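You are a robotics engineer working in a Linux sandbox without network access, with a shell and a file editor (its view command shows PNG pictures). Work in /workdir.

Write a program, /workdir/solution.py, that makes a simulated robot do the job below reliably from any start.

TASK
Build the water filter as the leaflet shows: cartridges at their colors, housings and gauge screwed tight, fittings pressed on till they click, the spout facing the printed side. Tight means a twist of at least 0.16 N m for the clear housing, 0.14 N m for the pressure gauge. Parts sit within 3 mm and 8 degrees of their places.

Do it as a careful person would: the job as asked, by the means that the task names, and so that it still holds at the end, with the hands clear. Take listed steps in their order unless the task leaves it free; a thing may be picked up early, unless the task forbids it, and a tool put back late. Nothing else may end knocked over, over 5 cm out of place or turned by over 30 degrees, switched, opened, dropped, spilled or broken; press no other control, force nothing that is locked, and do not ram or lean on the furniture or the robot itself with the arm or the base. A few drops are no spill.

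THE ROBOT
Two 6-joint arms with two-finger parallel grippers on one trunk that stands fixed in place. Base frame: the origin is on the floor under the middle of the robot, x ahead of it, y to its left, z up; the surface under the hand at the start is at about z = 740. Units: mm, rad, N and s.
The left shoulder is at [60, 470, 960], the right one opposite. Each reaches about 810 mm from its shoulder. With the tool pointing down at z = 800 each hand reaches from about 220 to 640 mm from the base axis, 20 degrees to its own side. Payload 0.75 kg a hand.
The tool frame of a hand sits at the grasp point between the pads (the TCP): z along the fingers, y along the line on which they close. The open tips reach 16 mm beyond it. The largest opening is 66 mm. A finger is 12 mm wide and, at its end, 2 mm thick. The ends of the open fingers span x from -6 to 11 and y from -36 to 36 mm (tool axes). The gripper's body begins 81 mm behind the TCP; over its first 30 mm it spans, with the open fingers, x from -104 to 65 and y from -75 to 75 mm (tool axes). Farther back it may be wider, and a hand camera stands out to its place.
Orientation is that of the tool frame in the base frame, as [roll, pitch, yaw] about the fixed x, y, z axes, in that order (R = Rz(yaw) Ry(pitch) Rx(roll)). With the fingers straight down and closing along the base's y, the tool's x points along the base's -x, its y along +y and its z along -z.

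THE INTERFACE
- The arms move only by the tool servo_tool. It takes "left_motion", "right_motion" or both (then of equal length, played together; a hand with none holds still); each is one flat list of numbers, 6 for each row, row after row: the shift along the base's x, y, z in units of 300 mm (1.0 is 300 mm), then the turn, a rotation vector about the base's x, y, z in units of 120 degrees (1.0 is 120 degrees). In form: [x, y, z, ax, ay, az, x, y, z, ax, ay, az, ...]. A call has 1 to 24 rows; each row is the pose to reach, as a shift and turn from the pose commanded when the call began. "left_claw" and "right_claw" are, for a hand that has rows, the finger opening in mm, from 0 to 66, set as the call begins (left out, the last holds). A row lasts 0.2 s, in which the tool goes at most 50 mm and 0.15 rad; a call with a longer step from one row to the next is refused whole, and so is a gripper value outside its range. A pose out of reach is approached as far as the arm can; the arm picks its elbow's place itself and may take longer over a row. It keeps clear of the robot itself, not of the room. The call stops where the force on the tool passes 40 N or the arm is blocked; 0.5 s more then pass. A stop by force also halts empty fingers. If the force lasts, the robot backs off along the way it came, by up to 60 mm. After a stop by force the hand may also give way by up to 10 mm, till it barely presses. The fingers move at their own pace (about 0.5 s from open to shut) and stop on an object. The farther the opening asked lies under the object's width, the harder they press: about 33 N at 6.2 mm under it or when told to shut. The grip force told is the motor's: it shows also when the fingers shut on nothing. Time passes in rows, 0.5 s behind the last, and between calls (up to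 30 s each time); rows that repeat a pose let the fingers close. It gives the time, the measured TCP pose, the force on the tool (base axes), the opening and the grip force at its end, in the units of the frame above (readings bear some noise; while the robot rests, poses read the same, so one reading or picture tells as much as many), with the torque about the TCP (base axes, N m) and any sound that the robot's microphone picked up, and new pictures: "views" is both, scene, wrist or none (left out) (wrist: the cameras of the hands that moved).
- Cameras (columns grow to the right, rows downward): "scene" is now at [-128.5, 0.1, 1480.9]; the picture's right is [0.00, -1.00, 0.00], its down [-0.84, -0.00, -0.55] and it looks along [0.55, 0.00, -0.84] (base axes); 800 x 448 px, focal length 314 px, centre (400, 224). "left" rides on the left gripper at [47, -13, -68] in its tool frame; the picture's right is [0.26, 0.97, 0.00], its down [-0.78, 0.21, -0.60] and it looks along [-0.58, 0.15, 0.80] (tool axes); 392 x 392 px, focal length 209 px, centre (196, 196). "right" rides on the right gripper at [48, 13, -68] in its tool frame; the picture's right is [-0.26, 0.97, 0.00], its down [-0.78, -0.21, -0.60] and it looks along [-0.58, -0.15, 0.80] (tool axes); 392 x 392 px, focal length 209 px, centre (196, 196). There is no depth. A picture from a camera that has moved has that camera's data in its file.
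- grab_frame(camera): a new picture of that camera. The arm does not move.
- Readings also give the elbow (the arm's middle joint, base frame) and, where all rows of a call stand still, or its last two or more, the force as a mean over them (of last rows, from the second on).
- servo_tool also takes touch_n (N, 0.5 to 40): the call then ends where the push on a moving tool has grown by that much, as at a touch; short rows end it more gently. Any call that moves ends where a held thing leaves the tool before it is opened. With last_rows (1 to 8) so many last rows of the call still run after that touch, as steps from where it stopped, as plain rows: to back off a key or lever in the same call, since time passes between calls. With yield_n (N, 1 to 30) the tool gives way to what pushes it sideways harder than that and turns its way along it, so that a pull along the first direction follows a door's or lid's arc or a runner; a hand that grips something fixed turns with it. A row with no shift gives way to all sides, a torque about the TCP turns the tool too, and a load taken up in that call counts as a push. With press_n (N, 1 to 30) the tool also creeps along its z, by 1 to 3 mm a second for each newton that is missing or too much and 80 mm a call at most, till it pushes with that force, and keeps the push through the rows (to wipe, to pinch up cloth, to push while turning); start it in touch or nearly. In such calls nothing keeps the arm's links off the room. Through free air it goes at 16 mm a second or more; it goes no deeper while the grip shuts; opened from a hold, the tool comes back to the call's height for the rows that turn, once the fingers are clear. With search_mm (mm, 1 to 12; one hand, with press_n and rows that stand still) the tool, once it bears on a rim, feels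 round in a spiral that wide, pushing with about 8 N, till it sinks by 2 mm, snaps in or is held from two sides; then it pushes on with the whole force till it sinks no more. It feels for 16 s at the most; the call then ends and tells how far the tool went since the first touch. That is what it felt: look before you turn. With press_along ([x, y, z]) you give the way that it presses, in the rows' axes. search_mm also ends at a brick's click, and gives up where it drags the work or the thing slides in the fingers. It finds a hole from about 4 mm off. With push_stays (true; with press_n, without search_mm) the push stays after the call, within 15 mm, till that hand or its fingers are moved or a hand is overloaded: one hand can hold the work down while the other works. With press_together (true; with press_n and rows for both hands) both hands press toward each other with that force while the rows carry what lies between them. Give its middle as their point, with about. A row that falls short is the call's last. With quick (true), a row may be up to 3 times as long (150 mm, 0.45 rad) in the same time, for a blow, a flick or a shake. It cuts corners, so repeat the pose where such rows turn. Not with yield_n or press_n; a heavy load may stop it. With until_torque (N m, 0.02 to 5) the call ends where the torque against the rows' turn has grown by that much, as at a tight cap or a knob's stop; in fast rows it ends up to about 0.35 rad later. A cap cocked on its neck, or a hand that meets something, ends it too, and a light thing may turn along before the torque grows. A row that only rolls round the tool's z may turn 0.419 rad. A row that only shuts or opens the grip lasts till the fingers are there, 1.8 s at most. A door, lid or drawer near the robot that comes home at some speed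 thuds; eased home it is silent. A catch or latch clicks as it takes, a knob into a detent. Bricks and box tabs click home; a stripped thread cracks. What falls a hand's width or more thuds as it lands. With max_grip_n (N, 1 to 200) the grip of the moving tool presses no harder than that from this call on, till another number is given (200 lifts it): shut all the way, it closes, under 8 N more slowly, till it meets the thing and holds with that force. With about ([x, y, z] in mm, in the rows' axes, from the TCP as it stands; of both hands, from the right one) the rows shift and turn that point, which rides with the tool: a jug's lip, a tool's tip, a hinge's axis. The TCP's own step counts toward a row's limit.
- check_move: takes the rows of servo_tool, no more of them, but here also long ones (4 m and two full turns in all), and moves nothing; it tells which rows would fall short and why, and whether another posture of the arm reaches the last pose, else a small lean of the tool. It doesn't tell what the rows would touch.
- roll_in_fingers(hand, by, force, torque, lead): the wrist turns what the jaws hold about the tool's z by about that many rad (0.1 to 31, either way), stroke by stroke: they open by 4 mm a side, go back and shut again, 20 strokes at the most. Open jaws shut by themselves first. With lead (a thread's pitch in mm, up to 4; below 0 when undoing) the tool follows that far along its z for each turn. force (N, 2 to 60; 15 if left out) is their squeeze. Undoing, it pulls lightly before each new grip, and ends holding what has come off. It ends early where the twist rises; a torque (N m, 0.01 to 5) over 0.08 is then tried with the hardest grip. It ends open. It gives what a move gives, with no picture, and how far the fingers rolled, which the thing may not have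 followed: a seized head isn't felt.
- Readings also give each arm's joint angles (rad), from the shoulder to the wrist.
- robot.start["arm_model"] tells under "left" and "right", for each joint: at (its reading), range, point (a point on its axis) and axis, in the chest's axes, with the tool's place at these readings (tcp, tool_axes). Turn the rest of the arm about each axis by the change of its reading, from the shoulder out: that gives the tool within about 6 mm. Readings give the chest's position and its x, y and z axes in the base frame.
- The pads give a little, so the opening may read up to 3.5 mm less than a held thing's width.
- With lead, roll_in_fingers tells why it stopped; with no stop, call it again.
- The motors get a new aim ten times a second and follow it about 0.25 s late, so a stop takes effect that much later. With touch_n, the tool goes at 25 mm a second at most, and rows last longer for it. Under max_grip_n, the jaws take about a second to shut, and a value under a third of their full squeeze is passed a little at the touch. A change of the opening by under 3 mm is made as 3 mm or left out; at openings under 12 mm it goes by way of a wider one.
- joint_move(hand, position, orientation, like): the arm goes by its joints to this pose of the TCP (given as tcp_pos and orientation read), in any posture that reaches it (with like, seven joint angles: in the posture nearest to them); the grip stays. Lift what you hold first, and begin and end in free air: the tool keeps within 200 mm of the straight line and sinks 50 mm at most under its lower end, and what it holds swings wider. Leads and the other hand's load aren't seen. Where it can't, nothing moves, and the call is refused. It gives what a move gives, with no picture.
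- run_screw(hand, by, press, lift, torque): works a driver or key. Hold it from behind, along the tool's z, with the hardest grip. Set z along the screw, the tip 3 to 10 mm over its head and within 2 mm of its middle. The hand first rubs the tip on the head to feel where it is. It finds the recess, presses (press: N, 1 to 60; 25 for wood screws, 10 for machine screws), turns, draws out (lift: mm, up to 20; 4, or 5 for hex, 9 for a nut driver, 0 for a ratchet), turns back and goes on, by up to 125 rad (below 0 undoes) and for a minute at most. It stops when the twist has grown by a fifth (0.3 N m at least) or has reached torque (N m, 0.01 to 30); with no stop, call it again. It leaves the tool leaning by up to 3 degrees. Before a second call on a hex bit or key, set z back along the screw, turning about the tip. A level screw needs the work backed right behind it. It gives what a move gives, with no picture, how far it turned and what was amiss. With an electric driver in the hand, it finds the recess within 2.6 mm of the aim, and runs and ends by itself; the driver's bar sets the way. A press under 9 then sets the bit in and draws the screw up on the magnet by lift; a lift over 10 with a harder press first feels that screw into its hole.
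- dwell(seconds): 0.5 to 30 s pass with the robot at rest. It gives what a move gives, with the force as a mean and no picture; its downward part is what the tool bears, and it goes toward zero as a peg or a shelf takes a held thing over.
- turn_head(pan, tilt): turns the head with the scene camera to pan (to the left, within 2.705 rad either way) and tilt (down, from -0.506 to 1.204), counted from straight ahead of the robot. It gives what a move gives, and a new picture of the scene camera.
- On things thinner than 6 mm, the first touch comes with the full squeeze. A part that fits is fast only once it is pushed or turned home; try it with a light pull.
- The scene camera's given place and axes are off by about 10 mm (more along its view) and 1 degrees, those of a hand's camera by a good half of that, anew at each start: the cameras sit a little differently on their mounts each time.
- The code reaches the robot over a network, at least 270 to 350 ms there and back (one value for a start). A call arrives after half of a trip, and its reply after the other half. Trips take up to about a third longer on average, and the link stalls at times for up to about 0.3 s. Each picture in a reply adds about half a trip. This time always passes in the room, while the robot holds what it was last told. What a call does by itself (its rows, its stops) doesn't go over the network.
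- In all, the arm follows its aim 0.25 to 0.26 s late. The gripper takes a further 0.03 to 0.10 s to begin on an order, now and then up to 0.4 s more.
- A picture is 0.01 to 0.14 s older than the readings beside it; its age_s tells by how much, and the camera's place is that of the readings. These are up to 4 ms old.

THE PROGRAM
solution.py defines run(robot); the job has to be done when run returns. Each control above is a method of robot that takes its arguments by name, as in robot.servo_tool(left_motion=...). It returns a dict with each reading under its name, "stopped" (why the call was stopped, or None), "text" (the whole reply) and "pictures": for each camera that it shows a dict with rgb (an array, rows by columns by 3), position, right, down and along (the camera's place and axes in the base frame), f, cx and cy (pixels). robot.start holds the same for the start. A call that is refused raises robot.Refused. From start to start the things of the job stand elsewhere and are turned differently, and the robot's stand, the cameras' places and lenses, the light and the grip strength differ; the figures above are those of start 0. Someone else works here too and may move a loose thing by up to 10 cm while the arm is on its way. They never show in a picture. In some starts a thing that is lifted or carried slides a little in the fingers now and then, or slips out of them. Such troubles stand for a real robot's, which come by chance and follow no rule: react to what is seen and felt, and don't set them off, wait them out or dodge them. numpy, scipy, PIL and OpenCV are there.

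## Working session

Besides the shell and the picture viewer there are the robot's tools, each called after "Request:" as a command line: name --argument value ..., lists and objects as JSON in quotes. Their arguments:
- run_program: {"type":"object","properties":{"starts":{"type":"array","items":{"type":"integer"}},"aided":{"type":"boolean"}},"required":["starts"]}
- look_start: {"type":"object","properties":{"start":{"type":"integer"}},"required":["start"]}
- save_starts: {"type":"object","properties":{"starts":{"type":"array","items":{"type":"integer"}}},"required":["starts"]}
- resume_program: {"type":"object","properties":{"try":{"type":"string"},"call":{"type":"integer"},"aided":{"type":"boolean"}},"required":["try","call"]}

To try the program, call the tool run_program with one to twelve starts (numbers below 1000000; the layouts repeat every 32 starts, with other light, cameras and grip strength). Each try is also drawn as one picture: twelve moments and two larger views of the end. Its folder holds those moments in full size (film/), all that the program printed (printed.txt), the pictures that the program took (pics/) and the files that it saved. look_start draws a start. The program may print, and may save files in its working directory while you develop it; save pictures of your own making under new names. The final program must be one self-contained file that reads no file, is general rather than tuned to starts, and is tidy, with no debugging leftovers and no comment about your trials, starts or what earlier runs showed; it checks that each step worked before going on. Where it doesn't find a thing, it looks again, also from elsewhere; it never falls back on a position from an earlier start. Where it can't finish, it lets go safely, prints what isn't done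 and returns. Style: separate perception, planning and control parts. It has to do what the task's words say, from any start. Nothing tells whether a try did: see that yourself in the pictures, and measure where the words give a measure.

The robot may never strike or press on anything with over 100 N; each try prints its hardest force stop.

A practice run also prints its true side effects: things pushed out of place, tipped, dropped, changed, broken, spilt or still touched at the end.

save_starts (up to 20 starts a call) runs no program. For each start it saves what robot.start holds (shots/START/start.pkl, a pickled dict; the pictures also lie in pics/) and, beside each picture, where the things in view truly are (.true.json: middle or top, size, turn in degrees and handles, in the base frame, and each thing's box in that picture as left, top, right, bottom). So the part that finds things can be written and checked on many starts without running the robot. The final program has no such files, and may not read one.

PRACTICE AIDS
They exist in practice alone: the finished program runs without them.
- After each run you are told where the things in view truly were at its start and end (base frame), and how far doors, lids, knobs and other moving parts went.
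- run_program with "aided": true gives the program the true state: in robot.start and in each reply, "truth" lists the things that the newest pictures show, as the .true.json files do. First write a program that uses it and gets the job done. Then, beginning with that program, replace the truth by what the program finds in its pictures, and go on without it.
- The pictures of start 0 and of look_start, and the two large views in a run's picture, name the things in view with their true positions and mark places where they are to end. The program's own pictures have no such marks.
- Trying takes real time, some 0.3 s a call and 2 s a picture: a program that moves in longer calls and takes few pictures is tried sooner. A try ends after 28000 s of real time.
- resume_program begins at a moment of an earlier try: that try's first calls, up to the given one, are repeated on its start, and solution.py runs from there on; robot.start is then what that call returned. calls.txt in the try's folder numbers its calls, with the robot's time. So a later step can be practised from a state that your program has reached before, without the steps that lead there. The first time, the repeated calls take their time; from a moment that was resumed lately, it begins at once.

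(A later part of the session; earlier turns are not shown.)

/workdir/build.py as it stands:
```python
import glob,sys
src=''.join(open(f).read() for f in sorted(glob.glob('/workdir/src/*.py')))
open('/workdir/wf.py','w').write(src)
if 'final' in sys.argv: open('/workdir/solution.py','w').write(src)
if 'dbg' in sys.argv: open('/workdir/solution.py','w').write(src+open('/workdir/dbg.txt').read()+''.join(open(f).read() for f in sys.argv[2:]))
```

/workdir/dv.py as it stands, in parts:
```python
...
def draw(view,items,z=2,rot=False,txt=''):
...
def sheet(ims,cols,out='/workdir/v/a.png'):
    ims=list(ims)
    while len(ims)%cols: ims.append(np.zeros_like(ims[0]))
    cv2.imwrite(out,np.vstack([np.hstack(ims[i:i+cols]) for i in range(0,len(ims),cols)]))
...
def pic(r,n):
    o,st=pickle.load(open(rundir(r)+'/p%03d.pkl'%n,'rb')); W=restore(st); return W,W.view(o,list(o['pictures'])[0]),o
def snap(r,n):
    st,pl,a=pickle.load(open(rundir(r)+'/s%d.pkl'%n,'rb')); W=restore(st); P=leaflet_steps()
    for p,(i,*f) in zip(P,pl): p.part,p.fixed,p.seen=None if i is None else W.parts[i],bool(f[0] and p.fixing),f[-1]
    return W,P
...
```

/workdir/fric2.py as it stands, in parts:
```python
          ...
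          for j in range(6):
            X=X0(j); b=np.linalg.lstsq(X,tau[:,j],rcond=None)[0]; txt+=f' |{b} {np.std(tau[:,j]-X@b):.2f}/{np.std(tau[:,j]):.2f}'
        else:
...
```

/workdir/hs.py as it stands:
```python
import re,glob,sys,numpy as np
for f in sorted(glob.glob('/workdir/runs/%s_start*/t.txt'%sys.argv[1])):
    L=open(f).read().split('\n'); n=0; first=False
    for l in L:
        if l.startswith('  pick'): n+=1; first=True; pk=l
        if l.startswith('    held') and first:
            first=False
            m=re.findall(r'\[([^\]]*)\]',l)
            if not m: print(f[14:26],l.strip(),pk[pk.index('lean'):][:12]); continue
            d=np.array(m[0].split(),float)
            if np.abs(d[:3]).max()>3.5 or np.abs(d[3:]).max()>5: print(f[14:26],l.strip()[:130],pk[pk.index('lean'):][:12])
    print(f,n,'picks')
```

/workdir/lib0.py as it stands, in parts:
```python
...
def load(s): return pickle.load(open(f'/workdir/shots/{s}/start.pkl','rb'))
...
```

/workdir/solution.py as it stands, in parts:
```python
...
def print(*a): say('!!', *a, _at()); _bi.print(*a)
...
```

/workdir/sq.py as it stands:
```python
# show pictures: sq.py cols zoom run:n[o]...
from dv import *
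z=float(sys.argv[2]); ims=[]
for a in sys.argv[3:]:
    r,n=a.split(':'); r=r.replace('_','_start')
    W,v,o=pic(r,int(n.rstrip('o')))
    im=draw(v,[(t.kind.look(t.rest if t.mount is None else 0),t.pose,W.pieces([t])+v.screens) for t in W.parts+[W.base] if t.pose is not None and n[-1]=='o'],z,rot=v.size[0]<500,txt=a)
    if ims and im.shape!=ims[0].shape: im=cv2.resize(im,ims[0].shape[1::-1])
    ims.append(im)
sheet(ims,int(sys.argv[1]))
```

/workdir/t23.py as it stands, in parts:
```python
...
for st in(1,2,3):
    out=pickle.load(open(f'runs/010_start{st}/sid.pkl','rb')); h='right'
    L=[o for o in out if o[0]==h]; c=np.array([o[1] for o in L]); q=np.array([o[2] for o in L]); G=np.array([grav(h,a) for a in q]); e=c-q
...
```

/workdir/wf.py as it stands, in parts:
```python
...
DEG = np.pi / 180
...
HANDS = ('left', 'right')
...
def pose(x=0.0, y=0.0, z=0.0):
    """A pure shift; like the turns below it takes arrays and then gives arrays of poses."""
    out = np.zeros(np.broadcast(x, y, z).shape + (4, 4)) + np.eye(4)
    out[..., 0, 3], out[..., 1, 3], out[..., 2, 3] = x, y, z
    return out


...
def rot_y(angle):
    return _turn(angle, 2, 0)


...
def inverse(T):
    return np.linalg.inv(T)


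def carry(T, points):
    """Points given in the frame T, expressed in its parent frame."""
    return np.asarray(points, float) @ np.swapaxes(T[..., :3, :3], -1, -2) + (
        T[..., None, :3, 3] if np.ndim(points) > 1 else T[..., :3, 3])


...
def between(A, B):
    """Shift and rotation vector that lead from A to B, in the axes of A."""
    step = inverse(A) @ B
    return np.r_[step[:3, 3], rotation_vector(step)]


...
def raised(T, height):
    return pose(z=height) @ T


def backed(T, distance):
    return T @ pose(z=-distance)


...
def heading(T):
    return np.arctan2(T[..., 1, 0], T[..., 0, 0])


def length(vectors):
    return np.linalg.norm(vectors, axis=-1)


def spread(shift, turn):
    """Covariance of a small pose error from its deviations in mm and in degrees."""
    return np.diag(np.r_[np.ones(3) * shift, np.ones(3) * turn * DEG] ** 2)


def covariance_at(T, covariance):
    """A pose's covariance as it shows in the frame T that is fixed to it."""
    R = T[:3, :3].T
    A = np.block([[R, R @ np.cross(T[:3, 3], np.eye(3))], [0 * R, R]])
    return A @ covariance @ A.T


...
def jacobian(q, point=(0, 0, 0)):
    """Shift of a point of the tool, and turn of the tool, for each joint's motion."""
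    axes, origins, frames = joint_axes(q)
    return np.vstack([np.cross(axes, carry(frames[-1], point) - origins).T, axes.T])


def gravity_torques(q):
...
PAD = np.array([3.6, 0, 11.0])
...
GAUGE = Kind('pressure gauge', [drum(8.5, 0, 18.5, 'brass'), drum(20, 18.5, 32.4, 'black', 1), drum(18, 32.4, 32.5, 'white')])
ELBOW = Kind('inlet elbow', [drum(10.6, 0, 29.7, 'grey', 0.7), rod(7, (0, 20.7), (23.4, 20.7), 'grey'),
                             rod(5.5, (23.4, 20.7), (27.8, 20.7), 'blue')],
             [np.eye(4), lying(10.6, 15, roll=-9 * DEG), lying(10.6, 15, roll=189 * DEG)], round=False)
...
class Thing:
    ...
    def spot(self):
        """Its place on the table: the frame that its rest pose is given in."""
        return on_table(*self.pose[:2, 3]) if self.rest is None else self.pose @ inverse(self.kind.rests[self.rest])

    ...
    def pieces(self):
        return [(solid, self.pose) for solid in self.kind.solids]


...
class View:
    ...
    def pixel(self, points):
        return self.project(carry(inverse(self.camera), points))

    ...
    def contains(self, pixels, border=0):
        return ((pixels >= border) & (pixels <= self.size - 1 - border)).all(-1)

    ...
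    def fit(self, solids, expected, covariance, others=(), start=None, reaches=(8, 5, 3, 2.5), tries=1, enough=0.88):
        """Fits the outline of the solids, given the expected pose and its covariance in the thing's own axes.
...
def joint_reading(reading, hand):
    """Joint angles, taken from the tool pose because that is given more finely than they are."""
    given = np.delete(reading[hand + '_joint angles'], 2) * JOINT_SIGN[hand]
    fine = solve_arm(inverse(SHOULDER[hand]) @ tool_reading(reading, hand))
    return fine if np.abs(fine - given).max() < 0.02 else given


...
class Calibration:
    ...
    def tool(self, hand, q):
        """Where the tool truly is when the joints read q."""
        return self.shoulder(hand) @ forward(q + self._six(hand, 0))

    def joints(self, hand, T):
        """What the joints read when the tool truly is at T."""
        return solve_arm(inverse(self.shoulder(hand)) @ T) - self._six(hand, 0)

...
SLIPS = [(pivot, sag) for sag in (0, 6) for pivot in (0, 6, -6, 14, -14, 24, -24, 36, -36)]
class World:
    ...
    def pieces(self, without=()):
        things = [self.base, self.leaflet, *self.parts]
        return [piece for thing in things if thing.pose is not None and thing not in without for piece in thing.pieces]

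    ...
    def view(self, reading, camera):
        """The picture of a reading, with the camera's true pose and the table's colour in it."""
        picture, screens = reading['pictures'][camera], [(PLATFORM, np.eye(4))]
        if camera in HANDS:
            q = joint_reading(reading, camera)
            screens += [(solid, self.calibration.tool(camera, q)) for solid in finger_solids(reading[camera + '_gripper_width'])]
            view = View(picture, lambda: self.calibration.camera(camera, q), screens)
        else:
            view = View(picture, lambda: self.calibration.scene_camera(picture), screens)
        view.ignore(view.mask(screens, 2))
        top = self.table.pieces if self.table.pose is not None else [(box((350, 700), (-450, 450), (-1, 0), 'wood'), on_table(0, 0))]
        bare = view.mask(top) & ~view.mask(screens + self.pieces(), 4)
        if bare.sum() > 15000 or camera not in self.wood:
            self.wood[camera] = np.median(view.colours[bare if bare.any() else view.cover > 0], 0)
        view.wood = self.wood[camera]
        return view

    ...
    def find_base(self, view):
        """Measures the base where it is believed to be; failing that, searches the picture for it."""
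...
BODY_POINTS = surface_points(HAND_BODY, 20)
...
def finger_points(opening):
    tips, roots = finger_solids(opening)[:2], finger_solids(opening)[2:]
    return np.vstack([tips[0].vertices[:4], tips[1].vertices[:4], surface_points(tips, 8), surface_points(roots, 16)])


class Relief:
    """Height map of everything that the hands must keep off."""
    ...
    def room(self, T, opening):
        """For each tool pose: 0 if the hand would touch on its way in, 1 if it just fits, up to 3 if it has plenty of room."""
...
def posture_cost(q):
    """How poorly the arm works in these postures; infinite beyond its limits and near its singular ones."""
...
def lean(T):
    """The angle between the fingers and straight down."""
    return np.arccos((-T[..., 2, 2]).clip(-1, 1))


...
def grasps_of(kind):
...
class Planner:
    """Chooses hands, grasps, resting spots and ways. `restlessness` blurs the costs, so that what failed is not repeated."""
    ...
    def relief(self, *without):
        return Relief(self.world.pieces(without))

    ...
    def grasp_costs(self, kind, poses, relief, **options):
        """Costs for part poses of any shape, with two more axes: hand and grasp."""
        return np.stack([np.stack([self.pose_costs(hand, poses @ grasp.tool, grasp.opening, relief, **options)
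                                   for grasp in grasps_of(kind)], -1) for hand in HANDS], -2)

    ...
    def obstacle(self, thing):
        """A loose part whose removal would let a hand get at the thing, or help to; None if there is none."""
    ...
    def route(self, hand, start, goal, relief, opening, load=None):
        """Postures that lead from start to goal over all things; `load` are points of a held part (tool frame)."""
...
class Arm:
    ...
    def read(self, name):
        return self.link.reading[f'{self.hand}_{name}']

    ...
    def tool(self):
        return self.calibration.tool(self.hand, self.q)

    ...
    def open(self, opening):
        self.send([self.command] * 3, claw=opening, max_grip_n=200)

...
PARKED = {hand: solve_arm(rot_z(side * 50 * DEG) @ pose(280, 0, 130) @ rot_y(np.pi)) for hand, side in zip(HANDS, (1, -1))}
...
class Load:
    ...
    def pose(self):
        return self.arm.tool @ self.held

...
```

```bash
cd /workdir; grep -n -i "gauge" runs/032_start4/t.txt | cut -c1-190 | head -24; python3 - <<'E'
from dv import *
import re
for n in range(48,70):
    o,st=pickle.load(open('runs/032_start4/p%03d.pkl'%n,'rb'))
    print(n,list(o['pictures']),[(t['centre'],t.get('tilt'),t['yaw']) for t in o['truth'] if 'gauge' in t['name']])
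E
```

```text
5:    refine p13 pressure gauge r25 ok share 0.91 n60 [390.  -96.3] rest 0 est-true [ 1.2 -0.5  0.2] tilt 0/0
86:    refine p48 pressure gauge r2 ok share 0.91 n75 [389.  -95.9] rest 0 est-true [ 0.4 -0.1  0.2] tilt 0/0
132:STEP pressure gauge    [349 p62 793s]
134:    refine p64 pressure gauge r1 FAIL share 0.00 n0 [389.  -95.9] rest 0 notruth
135:    refine p64 pressure gauge r60 FAIL share 0.00 n0 [389.  -95.9] rest 0 notruth
136:!! Mishap: the pressure gauge is not where it was [355 p64 804s]
137:STEP pressure gauge    [361 p64 810s]
139:    discover p65 [('pressure gauge', None)]
140:    discover p66 [('pressure gauge', None)]
141:    discover p67 [('pressure gauge', None)]
142:    discover p68 [('pressure gauge', None)]
143:    discover p69 [('pressure gauge', None)]
144:    discover p70 [('pressure gauge', None)]
145:    discover p71 [('pressure gauge', None)]
146:    discover p72 [('pressure gauge', None)]
147:    discover p73 [('pressure gauge', None)]
148:!! Mishap: no pressure gauge is in sight [384 p73 843s]
149:STEP pressure gauge    [389 p73 847s]
151:    discover p74 [('pressure gauge', None)]
152:    discover p75 [('pressure gauge', None)]
153:    discover p76 [('pressure gauge', None)]
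154:    discover p77 [('pressure gauge', None)]
155:    discover p78 [('pressure gauge', None)]
156:    discover p79 [('pressure gauge', None)]
48 ['left'] [([390.0, -101.0, 756.0], 0, 74.0)]
49 ['left'] [([390.0, -101.0, 756.0], 0, 74.0)]
50 ['left'] [([390.0, -101.0, 756.0], 0, 74.0)]
51 ['left'] [([390.0, -101.0, 756.0], 0, 74.0)]
52 ['left'] [([390.0, -101.0, 756.0], 0, 74.0)]
53 ['scene'] [([390.0, -101.0, 756.0], 0, 74.0)]
54 ['right'] [([390.0, -101.0, 756.0], 0, 74.0)]
55 ['right'] [([390.0, -101.0, 756.0], 0, 74.0)]
56 ['right'] [([390.0, -101.0, 756.0], 0, 74.0)]
57 ['scene'] [([390.0, -101.0, 756.0], 0, 74.0)]
58 ['left'] [([390.0, -101.0, 756.0], 0, 74.0)]
59 ['left'] [([390.0, -101.0, 756.0], 0, 74.0)]
60 ['left'] [([390.0, -101.0, 756.0], 0, 74.0)]
61 ['left'] [([390.0, -101.0, 756.0], 0, 74.0)]
62 ['left'] [([390.0, -101.0, 756.0], 0, 74.0)]
63 ['scene'] [([390.0, -101.0, 756.0], 0, 74.0)]
64 ['left'] [([405.0, -174.0, 760.0], 93, -7.0)]
65 ['scene'] [([405.0, -174.0, 760.0], 93, -7.0)]
66 ['left'] [([405.0, -174.0, 760.0], 93, -7.0)]
67 ['left'] [([405.0, -174.0, 760.0], 93, -7.0)]
68 ['left'] [([405.0, -174.0, 760.0], 93, -7.0)]
69 ['left'] [([405.0, -174.0, 760.0], 93, -7.0)]
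```

```bash
cd /workdir; python3 - <<'E'
from dv import *
ims=[]
for n in (63,64,65,66,67,68,69,70,71,72,73):
    W,v,o=pic('032_start4',n)
    px=v.pixel(np.array([[405,-170,760.]]))[0]
    if not v.contains(px,5): continue
    im=cv2.getRectSubPix(o['pictures'][list(o['pictures'])[0]]['rgb'],(120,120),tuple(map(float,px)))[:,:,::-1]
    im=cv2.resize(im,None,fx=3.3,fy=3.3,interpolation=cv2.INTER_CUBIC); cv2.putText(im,str(n),(4,14),0,.5,(0,255,255)); ims.append(im)
sheet(ims,3)
E
sed -n 120,136p runs/032_start4/t.txt | cut -c1-170; sed -n 349,356p runs/032_start4/calls.txt
```

```text
    base p60 share 0.96 n276 moved [ 0.  -0.3 -0.1] est-true [-2.   5.1] -0.0
    held p60 green flow knob share 0.82 n68 [ 0.2 -0.   1.  -0.  -0.  -0. ] est-true [-0.8  0.   0.9] tilt 0/0
    enter left 0.2 [ 0.6 -0.2  3.8 -0.2 -0.2  0.3] F -0.5 q [-38.  39.  83.   2.  59.   3.] [332 p60 770s]
    glide left 1.0 [-0.5  0.1 -1.  -0.  -0.  -0.3] F 10.1 [337 p60 776s]
    base p61 share 0.90 n232 moved [-0.2  0.5  0.1] est-true [-1.6  5.1] 0.1
    held p61 green flow knob share 0.78 n61 [-0.1 -0.1  0.2 -0.  -0.   0. ] est-true [-0.5 -0.8  1.3] tilt 0/0
      heard snap
    press True dz -1.3 F 21.6 ft [6.5, -4.2, 26.1] [345 p61 789s]
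STEP green flow knob part   [348 p61 792s]
    base p62 share 0.95 n384 moved [-0.  -0.2 -0. ] est-true [-1.7  5.2] 0.0
    measure p62 green flow knob ok share 0.86 n65 [ 0.1 -0.4  0.7 -0.2 -0.3 -0. ] est-true [-0.7 -0.7  0.7] tilt 0/0
    sits True [349 p62 793s]
STEP pressure gauge    [349 p62 793s]
    base p63 share 0.99 n183 moved [ 0.2  0.1 -0. ] est-true [-1.8  5. ] 0.0
    refine p64 pressure gauge r1 FAIL share 0.00 n0 [389.  -95.9] rest 0 notruth
    refine p64 pressure gauge r60 FAIL share 0.00 n0 [389.  -95.9] rest 0 notruth
!! Mishap: the pressure gauge is not where it was [355 p64 804s]
349 722.5 s servo_tool
350 728.5 s servo_tool
351 729.5 s joint_move
352 730.9 s turn_head
353 735.9 s servo_tool
354 740.1 s servo_tool
355 741.1 s servo_tool
356 742.6 s servo_tool
```

View /workdir/v/a.png

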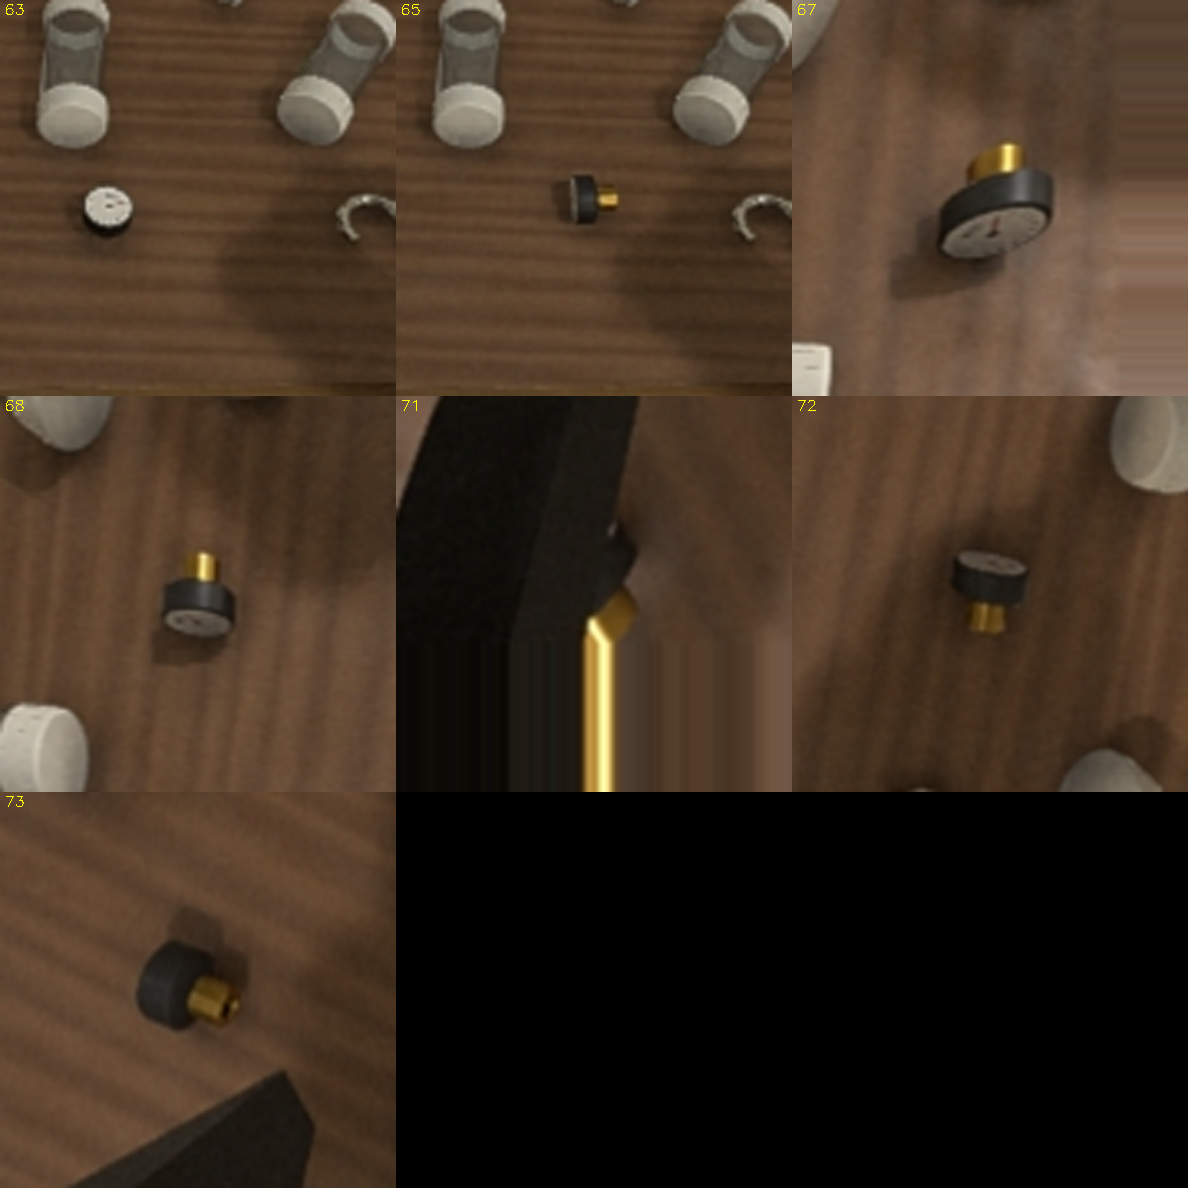

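```bash
cd /workdir; python3 - <<'E'
from dv import *
W,v,o=pic('032_start4',64)
q=joint_reading(o,'left'); T=W.calibration.tool('left',q); print(T, q/DEG)
g=[t for t in W.parts if t.kind is GAUGE][0]
P=Planner(W); way=P.route('left',PARKED['left'],q,P.relief(),66)
pts=np.vstack([finger_points(66),BODY_POINTS]); sk=carry(g.pose,GAUGE.skin)
prev=PARKED['left']
for w in way:
    d=min(length(carry(W.calibration.tool('left',x),pts)[:,None]-sk[None]).min() for x in np.linspace(prev,w,12)); prev=w
    print((w/DEG).round(),W.calibration.tool('left',w)[:3,3],'%.0f'%d)
E
for s in 8 12; do grep -n -B4 -A5 "not where" runs/032_start$s/t.txt | cut -c1-170; done
```

```text
[[  0.24  -0.97   0.09 382.49]
 [ -0.91  -0.26  -0.33 -70.09]
 [  0.34   0.    -0.94 825.71]
 [  0.     0.     0.     1.  ]] [ -57.68   54.73   49.37   -5.41   57.84 -157.74]
[ -58.   52.   45.   -5.   65. -159.] [382.49 -70.09 875.9 ] 91
[ -58.   52.   46.   -5.   64. -159.] [382.49 -70.09 870.71] 86
[ -58.   53.   47.   -5.   63. -158.] [382.49 -70.09 861.71] 77
[ -58.   53.   48.   -5.   61. -158.] [382.49 -70.09 849.71] 66
[ -58.   54.   49.   -5.   59. -158.] [382.49 -70.09 837.71] 54
[ -58.   55.   49.   -5.   58. -158.] [382.49 -70.09 825.71] 43
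37-    base p29 share 0.99 n245 moved [ 0. -0.  0.] est-true [-2.8 -7.3] -1.2
38-    refine p30 inlet elbow r5 ok share 0.73 n65 [ 326.2 -495.3] rest 2 est-true [-15.    6.2   1.6] tilt 91/90
39-  pick inlet elbow right cost 5.3 grasp 187 w 38.4 lean 50>40 to [ 325. -510.] rest 0 [124 p30 416s]
40-    refine p31 inlet elbow r5 FAIL share 0.41 n35 [ 326.2 -495.3] rest 2 est-true [-15.    6.2   1.6] tilt 91/90
41:!! Mishap: the inlet elbow is not where it was [126 p31 420s]
42-STEP inlet elbow    [131 p31 428s]
43-    base p32 share 0.99 n245 moved [ 0. -0.  0.] est-true [-2.8 -7.3] -1.1
44-    refine p33 inlet elbow r25 ok share 0.85 n77 [ 325.8 -495.8] rest 2 est-true [-15.3   5.8   1.6] tilt 91/90
45-    refine p33 red port cap r2 ok share 1.00 n53 [ 446.2 -402.9] rest 0 est-true [-6.9 -0.2  0.5] tilt 0/0
46-  pick inlet elbow right cost 6.5 grasp 80 w 38.4 lean 40>50 to [ 325. -510.] rest 0 [134 p33 448s]
--
71-STEP red port cap    [203 p41 575s]
72-    base p42 share 0.98 n228 moved [-0.1 -0.2  0. ] est-true [-3.1 -7.7] -1.3
73-    refine p43 red port cap r1 FAIL share 0.00 n0 [ 446.2 -402.9] rest 0 notruth
74-    refine p43 red port cap r60 FAIL share 0.00 n0 [ 446.2 -402.9] rest 0 notruth
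75:!! Mishap: the red port cap is not where it was [209 p43 586s]
76-STEP red port cap    [214 p43 592s]
77-    base p44 share 0.99 n229 moved [ 0. -0.  0.] est-true [-3.  -7.7] -1.3
78-    discover p44 [('red port cap', [372.0, -405.0])]
79-    refine p45 red port cap r25 ok share 1.00 n36 [ 373.3 -405.7] rest 0 est-true [-6.5 -0.2  0.5] tilt 0/0
80-  pick red port cap right cost 1.3 grasp 7 w 20.04826894736544 lean 0>0 to [405.8   5.5] rest None [217 p45 598s]
105-    base p53 share 0.99 n217 moved [-0.2 -0.  -0. ] est-true [4.7 4.3] 0.6
106-    refine p54 green flow knob r2 ok share 0.88 n61 [ 670.1 -332.4] rest 0 est-true [4.3 0.5 0. ] tilt 0/0
107-  pick green flow knob right cost 2.7 grasp 10 w 31.67626493683739 lean 30>30 to [403.3 112.8] rest None [309 p54 727s]
108-    refine p55 green flow knob r5 FAIL share 0.49 n40 [ 670.1 -332.4] rest 0 est-true [4.3 0.5 0. ] tilt 0/0
109:!! Mishap: the green flow knob is not where it was [311 p55 729s]
110-STEP green flow knob    [316 p55 734s]
111-    base p56 share 0.99 n218 moved [-0. -0.  0.] est-true [4.6 4.3] 0.6
112-    refine p57 green flow knob r25 ok share 0.95 n69 [ 670.2 -333. ] rest 0 est-true [ 4.4 -0.1  0. ] tilt 0/0
113-  pick green flow knob right cost 3.9 grasp 10 w 31.67626493683739 lean 30>30 to [403.3 112.8] rest None [319 p57 740s]
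114-    refine p58 green flow knob r5 ok share 0.68 n56 [ 670.4 -332.9] rest 0 est-true [ 4.6 -0.1  0. ] tilt 0/0
```

```bash
cd /workdir; python3 hs.py 032; grep -h "press \|tighten\|dragged\|caught\|sits False" runs/032_start*/t.txt | cut -c1-120; cat > t33.py <<'E'
from dv import *
W,P=snap('032_start9',221); pl=Planner(W)
t=[t for t in W.parts if t.kind is ELBOW][0]; print(t.spot[:3,3],heading(t.spot)/DEG,t.rest,t.doubt)
G=grasps_of(ELBOW)
c=pl.grasp_costs(ELBOW,t.pose[None],pl.relief(t))[0]; print(np.isfinite(c).sum(1))
c2=pl.grasp_costs(ELBOW,t.pose[None],Relief([]))[0]; print(np.isfinite(c2).sum(1))
for h,g in np.argwhere(np.isfinite(c2)): T=t.pose@G[g].tool; print(h,g,G[g].width,c[h,g],c2[h,g],lean(T)/DEG,T[:3,1],W.calibration.joints(HANDS[h],T)/DEG)
print(pl.obstacle(t))
E
python3 t33.py
```

```text
032_start10/ held p32 inlet elbow FAIL lean 40>50 t
/workdir/runs/032_start10/t.txt 5 picks
/workdir/runs/032_start11/t.txt 10 picks
/workdir/runs/032_start12/t.txt 10 picks
/workdir/runs/032_start14/t.txt 3 picks
/workdir/runs/032_start4/t.txt 8 picks
032_start5/t held p36 inlet elbow FAIL lean 40>50 t
032_start5/t held p40 inlet elbow share 0.90 n79 [-5.1  0.2  0.7 -0.1 11.2 -2.4] est-true [-1.8  9.3  0.4] tilt 0/11 lean 10>10 t
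/workdir/runs/032_start5/t.txt 4 picks
032_start6/t held p34 inlet elbow share 0.66 n83 [-0.5 -1.3  5.2  1.2 -0.2  0.3] est-true [ 6.1 -9.1  2.1] tilt 3/1 lean 50>40 t
032_start6/t held p38 inlet elbow share 0.92 n70 [-1.7  0.3 -0.4  0.3  7.2 -0. ] est-true [ 6.6  6.4 -0.7] tilt 4/7 lean 0>0 to 
/workdir/runs/032_start6/t.txt 6 picks
032_start7/t held p25 clear housing FAIL lean 20>70 t
032_start7/t held p38 inlet elbow FAIL lean 30>60 t
032_start7/t held p42 inlet elbow share 0.90 n86 [-2.1 -0.1  0.9 -0.1  6.   2.3] est-true [ 0.7 -9.7 -1.1] tilt 1/6 lean 10>10 t
/workdir/runs/032_start7/t.txt 6 picks
032_start8/t held p35 inlet elbow FAIL lean 40>50 t
/workdir/runs/032_start8/t.txt 5 picks
/workdir/runs/032_start9/t.txt 1 picks
    dragged [ 0.8  2.   0.   0.   0.  -0.6] [98 p23 318s]
    dragged [-0.3  0.6  0.   0.   0.   0.3] [137 p25 388s]
    dragged [ 0.4 -1.3  0.   0.   0.   0.2] [173 p27 456s]
    press True dz -0.9 F 18.8 ft [6.0, 3.5, 22.8] [242 p37 594s]
    press True dz -1.1 F 8.1 ft [11.2, 10.0, 14.0] [290 p43 671s]
    press True dz -1.4 F 12.6 ft [17.7, 16.3, 19.8] [358 p49 773s]
    dragged [-1.1  0.5  0.   0.   0.  -0.1] [144 p31 418s]
    press True dz -1.5 F 10.7 ft [7.8, -5.8, 15.4] [237 p45 628s]
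    press True dz -1.1 F 3.9 ft [2.0, -2.9, 9.3] [309 p55 737s]
    press True dz -1.1 F 16.0 ft [8.8, -8.9, 22.4] [366 p62 810s]
    dragged [-2.8  0.3  0.   0.   0.   0.4] [149 p31 465s]
    press True dz -2.3 F 15.3 ft [4.2, -2.1, 19.6] [228 p41 609s]
    press True dz -1.1 F 4.5 ft [3.4, -3.0, 9.4] [300 p51 713s]
    press True dz -0.9 F 6.2 ft [7.5, 7.8, 12.4] [469 p65 907s]
    dragged [-0.4  0.9  0.   0.   0.  -0.6] [94 p23 351s]
    press False dz -0.7 F 9.7 ft [12.4, 26.6, 16.4] [223 p39 620s]
    dragged [-2.5 -1.5  0.   0.   0.  -0.8] [113 p27 370s]
    press True dz -1.2 F 15.1 ft [7.5, -0.7, 19.5] [207 p41 590s]
    press True dz -1.0 F 10.1 ft [5.6, -2.4, 14.8] [273 p51 696s]
    press True dz -1.3 F 21.6 ft [6.5, -4.2, 26.1] [345 p61 789s]
    dragged [-0.1 -0.   0.   0.   0.   0.1] [97 p23 372s]
    dragged [ 1.  -0.2  0.   0.   0.   0.2] [95 p23 357s]
    dragged [ 0.5  0.3  0.   0.   0.  -0.6] [133 p25 423s]
    press True dz -1.4 F 21.2 ft [6.3, 4.1, 24.2] [230 p39 616s]
    press True dz -1.1 F 16.8 ft [-0.6, -2.3, 20.3] [278 p45 689s]
    press False dz 0.1 F 16.5 ft [16.0, 19.6, 23.2] [334 p51 757s]
    dragged [-1.1  1.2  0.   0.   0.   0. ] [187 p33 526s]
    press True dz -1.1 F 6.5 ft [4.8, 9.3, 13.3] [326 p50 758s]
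    press False dz -0.6 F 17.6 ft [10.4, 19.2, 26.1] [380 p56 823s]
    dragged [-2.   2.4  0.   0.   0.  -0.3] [93 p23 326s]
    press True dz -1.8 F 14.1 ft [15.0, 15.9, 22.9] [199 p40 569s]
    press False dz -0.5 F 17.7 ft [13.1, 17.8, 23.3] [254 p48 662s]
    dragged [-4.2 -2.3  0.   0.   0.   0.2] [181 p33 553s]
    dragged [-0.9  0.2  0.   0.   0.  -0.4] [217 p35 619s]
[ 689.51 -172.25  740.  ] -7.650581859528935 2 2.2213211835610767
[0 0]
[0 0]
None
```

View /workdir/runs/032_start9/film.png

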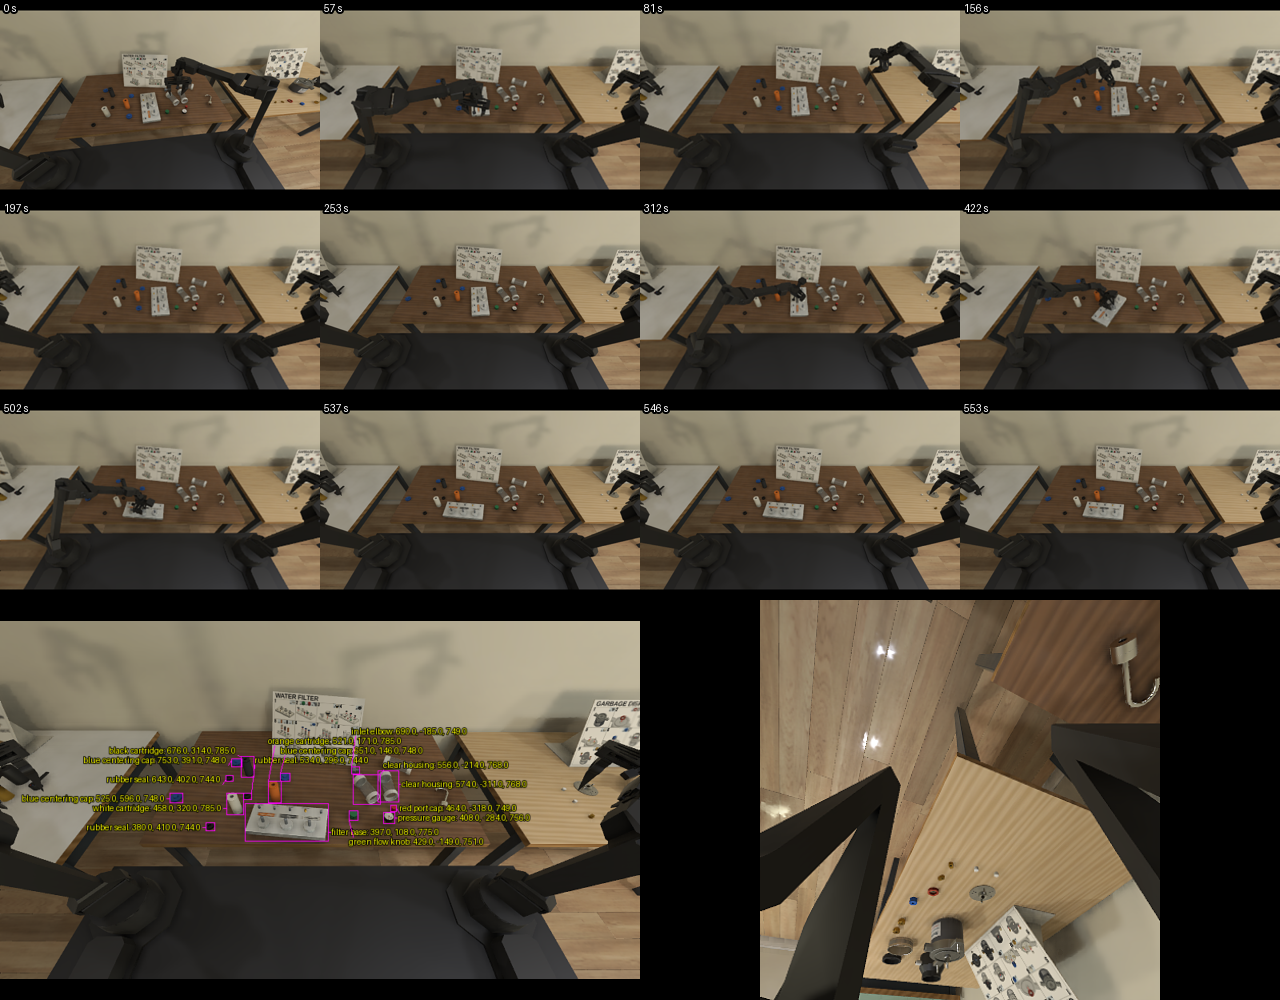

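```bash
cd /workdir; cat >> t33.py <<'E'
for g,gr in enumerate(G):
    T=t.pose@gr.tool
    if lean(T)<80*DEG and abs(T[2,1])<.2:
        q=np.array([W.calibration.joints('right',raised(backed(T,b),h)) for h,b in ((0,0),(25,0),(4,40))])
        if np.isfinite(q[0]).all(): print(g,gr.width,'lean %.0f'%(lean(T)/DEG),(q[:,[1,2,3,4,5]]/DEG).round().tolist(),posture_cost(q),Relief([]).room(T[None],gr.opening),'%.1f'%(carry(T,finger_points(round(gr.opening)))[:,2].min()-740))
E
python3 t33.py; cat > t34.py <<'E'
from dv import *
for st in (1,2,3):
    out=pickle.load(open(f'runs/010_start{st}/sid.pkl','rb'))
    for h in HANDS:
        L=[o for o in out if o[0]==h]
        if not L: continue
        c=np.array([o[1] for o in L]); q=np.array([o[2] for o in L]); G=np.array([gravity_torques(a) for a in q]); e=c-q
        for nm,pt in (('tcp',(0,0,0)),('wrist',(0,0,-200))):
            tau=np.array([(jacobian(o[2],pt)/np.repeat((1000,1),3)[:,None]).T@np.r_[o[3],o[4]] for o in L]); txt=''
            for j in range(6):
                X=np.stack([e[:,j],G[:,j],np.ones(len(e))],1); b=np.linalg.lstsq(X,tau[:,j],rcond=None)[0]; txt+=f' |{b} {np.std(tau[:,j]-X@b):.2f}/{np.std(tau[:,j]):.2f}'
            print(st,h,nm,len(L),txt)
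E
python3 t34.py; python3 sq.py 3 1.4 032_5:39 032_5:40 032_6:38 032_7:42 032_5:41 032_7:43
```

```text
[ 689.51 -172.25  740.  ] -7.650581859528935 2 2.2213211835610767
[0 0]
[0 0]
None
88 38.4 lean 40 [[70.0, 39.0, -39.0, 43.0, 60.0], [67.0, 40.0, -38.0, 45.0, 58.0], [59.0, 53.0, -42.0, 41.0, 65.0]] [ inf 1.22 0.14] [3] 3.3
178 38.4 lean 40 [[69.0, 42.0, -40.0, 42.0, -118.0], [66.0, 43.0, -39.0, 43.0, -120.0], [59.0, 55.0, -43.0, 40.0, -113.0]] [ inf 0.96 0.19] [2] 3.3
1 left tcp 90  |[-4.32  0.   -0.03] 0.67/0.67 |[-49.64  -0.07  -0.12] 1.63/1.83 |[-290.58    1.55   -8.22] 2.00/3.53 |[ 2.9  -0.13  0.02] 0.42/0.42 |[16.28  2.22 -0.66] 2.01/2.05 |[-0.85 -0.44  0.  ] 0.05/0.05
1 left wrist 90  |[-40.46   0.     0.02] 0.25/0.29 |[-119.99   -0.31    0.01] 0.49/2.10 |[-149.56    0.72   -3.76] 0.94/1.76 |[-10.48  -0.05  -0.  ] 0.07/0.09 |[-37.12   0.03   0.01] 0.21/0.31 |[-0.85 -0.44  0.  ] 0.05/0.05
1 right tcp 90  |[-27.13   0.    -0.07] 0.73/0.74 |[-27.57   0.09  -0.32] 1.60/1.70 |[-298.06    1.28   -7.2 ] 2.17/3.72 |[-12.63   0.06   0.02] 0.34/0.35 |[14.56  2.49 -0.48] 2.39/2.43 |[-1.91 -0.18 -0.01] 0.05/0.05
1 right wrist 90  |[-37.89   0.    -0.1 ] 0.24/0.29 |[-118.37   -0.26   -0.08] 0.53/2.14 |[-125.58    0.58   -3.1 ] 1.04/1.65 |[-6.21  0.02  0.01] 0.07/0.08 |[-35.31   0.    -0.02] 0.26/0.34 |[-1.91 -0.18 -0.01] 0.05/0.05
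2 left tcp 90  |[-73.76   0.    -0.05] 0.67/0.72 |[-49.32   0.04  -0.45] 1.44/1.63 |[-369.93    0.19   -3.51] 1.59/3.48 |[1.57 0.02 0.  ] 0.37/0.37 |[-41.13   1.24  -0.19] 1.95/1.98 |[-1.83  0.07 -0.  ] 0.05/0.05
2 left wrist 90  |[-67.38   0.    -0.05] 0.30/0.39 |[-122.6    -0.28   -0.05] 0.36/1.91 |[-190.33    0.08   -1.62] 0.70/1.74 |[-6.12  0.07  0.  ] 0.07/0.08 |[-37.4   -0.02   0.01] 0.19/0.26 |[-1.83  0.07 -0.  ] 0.05/0.05
2 right tcp 90  |[-101.87    0.     -0.06] 0.72/0.81 |[-21.13   0.11  -0.38] 1.65/1.72 |[-359.04   -1.53    3.93] 2.28/4.05 |[1.74 0.24 0.01] 0.30/0.30 |[46.36  0.81 -0.1 ] 2.60/2.62 |[-2.43  0.06 -0.01] 0.05/0.05
2 right wrist 90  |[-75.17   0.    -0.04] 0.20/0.34 |[-124.33   -0.3     0.02] 0.40/2.29 |[-146.27   -0.14   -0.33] 0.95/1.67 |[-11.95  -0.08   0.  ] 0.07/0.08 |[-44.27   0.03  -0.05] 0.23/0.36 |[-2.43  0.06 -0.01] 0.05/0.05
3 left tcp 90  |[-7.87  0.   -0.02] 0.76/0.76 |[-26.03   0.11  -0.39] 1.48/1.56 |[-288.43   -0.86    2.51] 2.37/3.65 |[2.46 0.25 0.  ] 0.41/0.41 |[-16.04   1.57  -0.23] 2.29/2.31 |[ 0.81 -0.14  0.  ] 0.06/0.06
3 left wrist 90  |[-21.55   0.    -0.02] 0.29/0.31 |[-120.01   -0.31    0.1 ] 0.62/2.00 |[-127.78   -0.01   -0.28] 1.03/1.62 |[-10.27  -0.1   -0.  ] 0.08/0.10 |[-33.84   0.36  -0.12] 0.26/0.36 |[ 0.81 -0.14  0.  ] 0.06/0.06
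3 right tcp 90  |[-24.03   0.    -0.01] 0.77/0.78 |[-33.12   0.12  -0.73] 1.53/1.64 |[-255.07    1.95   -8.92] 2.58/3.73 |[10.79  0.31  0.  ] 0.35/0.35 |[-39.75   0.35   0.03] 2.08/2.10 |[-0.55  0.13  0.  ] 0.05/0.05
3 right wrist 90  |[-33.1    0.     0.01] 0.25/0.30 |[-112.65   -0.29   -0.03] 0.63/1.86 |[-127.77    1.07   -4.8 ] 1.18/1.80 |[-6.33  0.03 -0.  ] 0.07/0.08 |[-22.52  -0.06  -0.01] 0.24/0.28 |[-0.55  0.13  0.  ] 0.05/0.05
```

View /workdir/v/a.png

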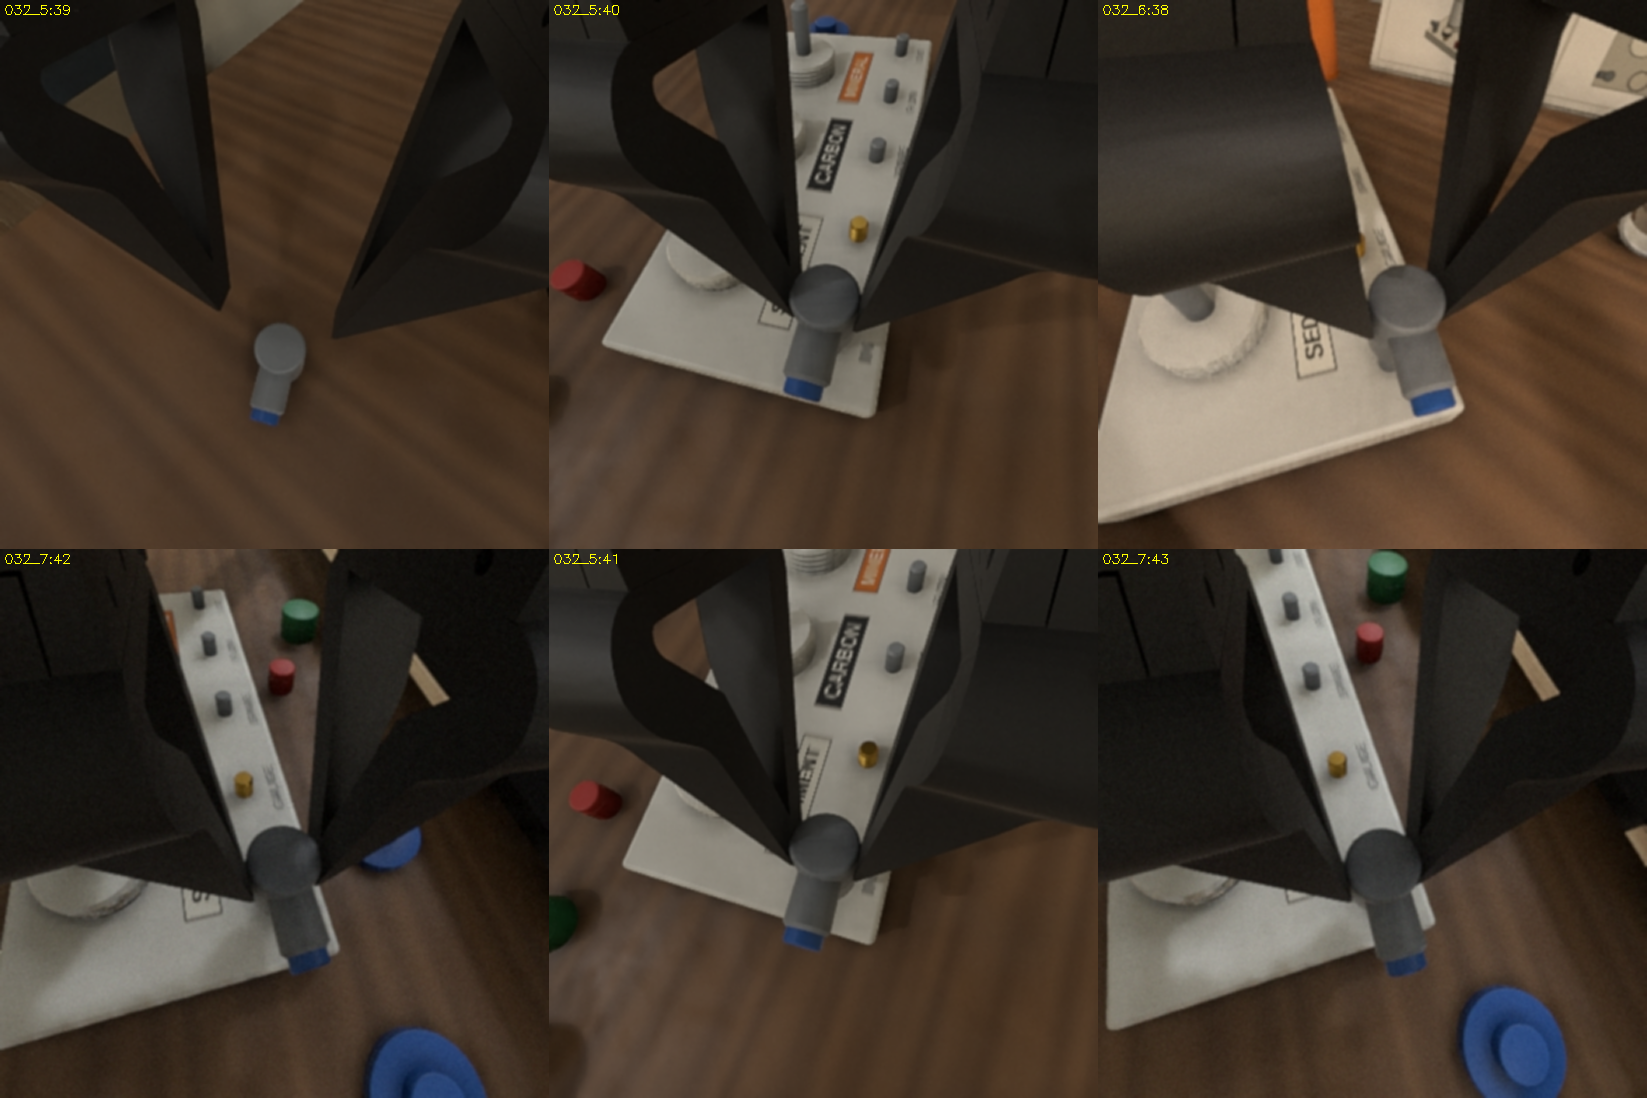

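```bash
cd /workdir; cat > t35.py <<'E'
from dv import *
ims=[]
for r,n in (('5',40),('6',38),('7',42),('5',36),('10',32),('6',34)):
    W,v,o=pic('032_start'+r,n); hand=list(o['pictures'])[0]
    # held pose from previous state
    t=[t for t in W.parts if t.kind is ELBOW][0]
    if t.pose[2,3]<745 or 1:
        Wp,vp,op=pic('032_start'+r,n-1)
    W.find_base(v)
    pads=W.calibration.tool(hand,joint_reading(o,hand))@pose(*PAD)
    import re
    L=open(f'runs/032_start{r}/t.txt').read(); i=L.index(f'held p{n} '); g=int(re.findall(r'grasp (\d+)',L[:i])[-1])
    t.pose=pads@pose(*-PAD)@inverse(grasps_of(ELBOW)[g].tool)
    held,others=inverse(pads)@t.pose,W.pieces([t])+v.screens
    b=v.fit(t.kind.solids,t.pose,covariance_at(held,spread((0.8,0.3,0.8),(0.5,0.7,1))),others)
    print(r,n,'%.2f'%b.share,b.points,between(t.pose,b.pose)/np.repeat((1,DEG),3),o[hand+'_gripper_width'])
    for pivot,sag in SLIPS[:6]:
        f=v.fit(t.kind.solids,raised(pads,-sag)@rot_y(pivot*DEG)@held,covariance_at(held,spread((2,0.3,2.5),(0.7,4,2))),others,reaches=(12,8,5,3,2.5))
        print('     ',pivot,sag,'%.2f'%f.share,f.points,between(t.pose,f.pose)/np.repeat((1,DEG),3))
    im=draw(v,[(t.kind.solids,b.pose,others)],4,True); c=(v.size-v.pixel(carry(b.pose,(8,0,20))))*4
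    ims.append(cv2.getRectSubPix(im,(520,520),tuple(map(float,c))))
sheet(ims,3)
E
python3 t35.py
```

```text
5 40 0.81 75 [ 0.98  0.06 -0.6  -0.12  0.41 -0.47] 19.4
      0 0 0.87 80 [-0.17  0.09 -0.63 -0.05  3.09 -0.84]
      6 0 0.89 82 [ 0.19  0.01 -0.68 -0.22  2.2  -0.72]
      -6 0 0.86 85 [-1.06  0.06 -0.59 -0.04  5.09 -1.02]
      14 0 0.77 72 [ 1.56 -0.39 -2.5  -0.2  -3.72  0.47]
      -14 0 0.85 75 [-2.02  0.1  -0.54 -0.08  7.22 -1.39]
      24 0 0.46 45 [  6.59  -0.17  -0.69  -0.94 -16.1    2.23]
6 38 0.64 49 [ 0.82  0.09 -0.19  0.1   0.15 -1.05] 19.5
      0 0 0.87 67 [-1.37  0.05  1.59  0.12  8.09 -0.25]
      6 0 0.89 68 [-1.26  0.12  1.41  0.23  7.61 -0.32]
      -6 0 0.87 66 [-1.52  0.02  1.74  0.03  8.55 -0.23]
      14 0 0.64 50 [ 2.94  0.17 -0.9   0.4  -5.85 -1.8 ]
      -14 0 0.89 77 [-2.58  0.03  2.31 -0.05 11.09 -0.07]
      24 0 0.34 29 [  8.91  -0.17  -1.95   0.59 -19.98  -2.91]
7 42 0.81 86 [-0.35  0.21  0.71  0.02  0.16  1.22] 19.5
      0 0 0.85 89 [-1.01  0.03  0.83 -0.09  1.72  1.88]
      6 0 0.82 88 [-0.68  0.05  0.82 -0.08  0.95  1.72]
      -6 0 0.92 90 [-2.04 -0.1   1.18 -0.18  4.45  2.43]
      14 0 0.67 70 [ 2.14  0.25 -0.14 -0.16 -7.33  0.06]
      -14 0 0.87 81 [-3.78 -0.08  1.95  0.02  8.98  2.84]
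      24 0 0.49 46 [  7.33   0.1    2.04  -0.01 -21.2   -0.03]
5 36 0.48 63 [-0.56 -0.19 -0.1   0.11  0.38 -0.21] 37.2
      0 0 0.52 64 [-0.26  0.83 -0.37  1.17 -0.09 -0.03]
      6 0 0.55 71 [-0.65 -2.4  -0.14 -6.42  0.54  0.36]
      -6 0 0.56 71 [-0.25  1.55 -0.36  3.26 -0.21 -0.15]
      14 0 0.49 63 [-0.64 -3.83  0.08 -8.49  0.72  0.54]
      -14 0 0.52 65 [-0.12  3.2  -0.32  8.13 -0.59 -0.33]
      24 0 0.34 42 [ -1.27  -8.43  -1.09 -23.72   3.22   0.51]
10 32 0.27 31 [-0.14  0.45  0.48  0.04  0.15 -0.08] 37.2
      0 0 0.28 32 [-0.11  0.8   0.47  0.77  0.1  -0.1 ]
      6 0 0.22 26 [-0.2  -1.5   0.52 -5.03  0.31  0.41]
      -6 0 0.29 34 [ 0.06  2.29  0.42  5.03 -0.43 -0.17]
      14 0 0.20 23 [ -0.67  -4.2    0.46 -12.58   1.77   0.21]
      -14 0 0.25 28 [ 0.56  5.31  0.23 13.25 -1.74 -0.18]
      24 0 0.14 16 [ -1.25  -7.63   0.06 -22.66   3.56   0.05]
6 34 0.46 55 [-0.31  0.56  0.77  0.05 -0.1   0.04] 37.4
      0 0 0.65 81 [-0.3  -0.23  4.56  1.66 -0.27  0.23]
      6 0 0.65 77 [-0.23  0.95  4.62  4.46 -0.36 -0.29]
      -6 0 0.65 82 [-0.4  -1.53  4.59 -1.46 -0.06  0.69]
      14 0 0.64 77 [-0.16  2.53  4.8   8.1  -0.32 -0.87]
      -14 0 0.62 85 [-0.55 -3.74  4.96 -6.71  0.37  1.57]
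      24 0 0.63 76 [-0.21  3.27  4.94  9.86 -0.09 -1.17]
```

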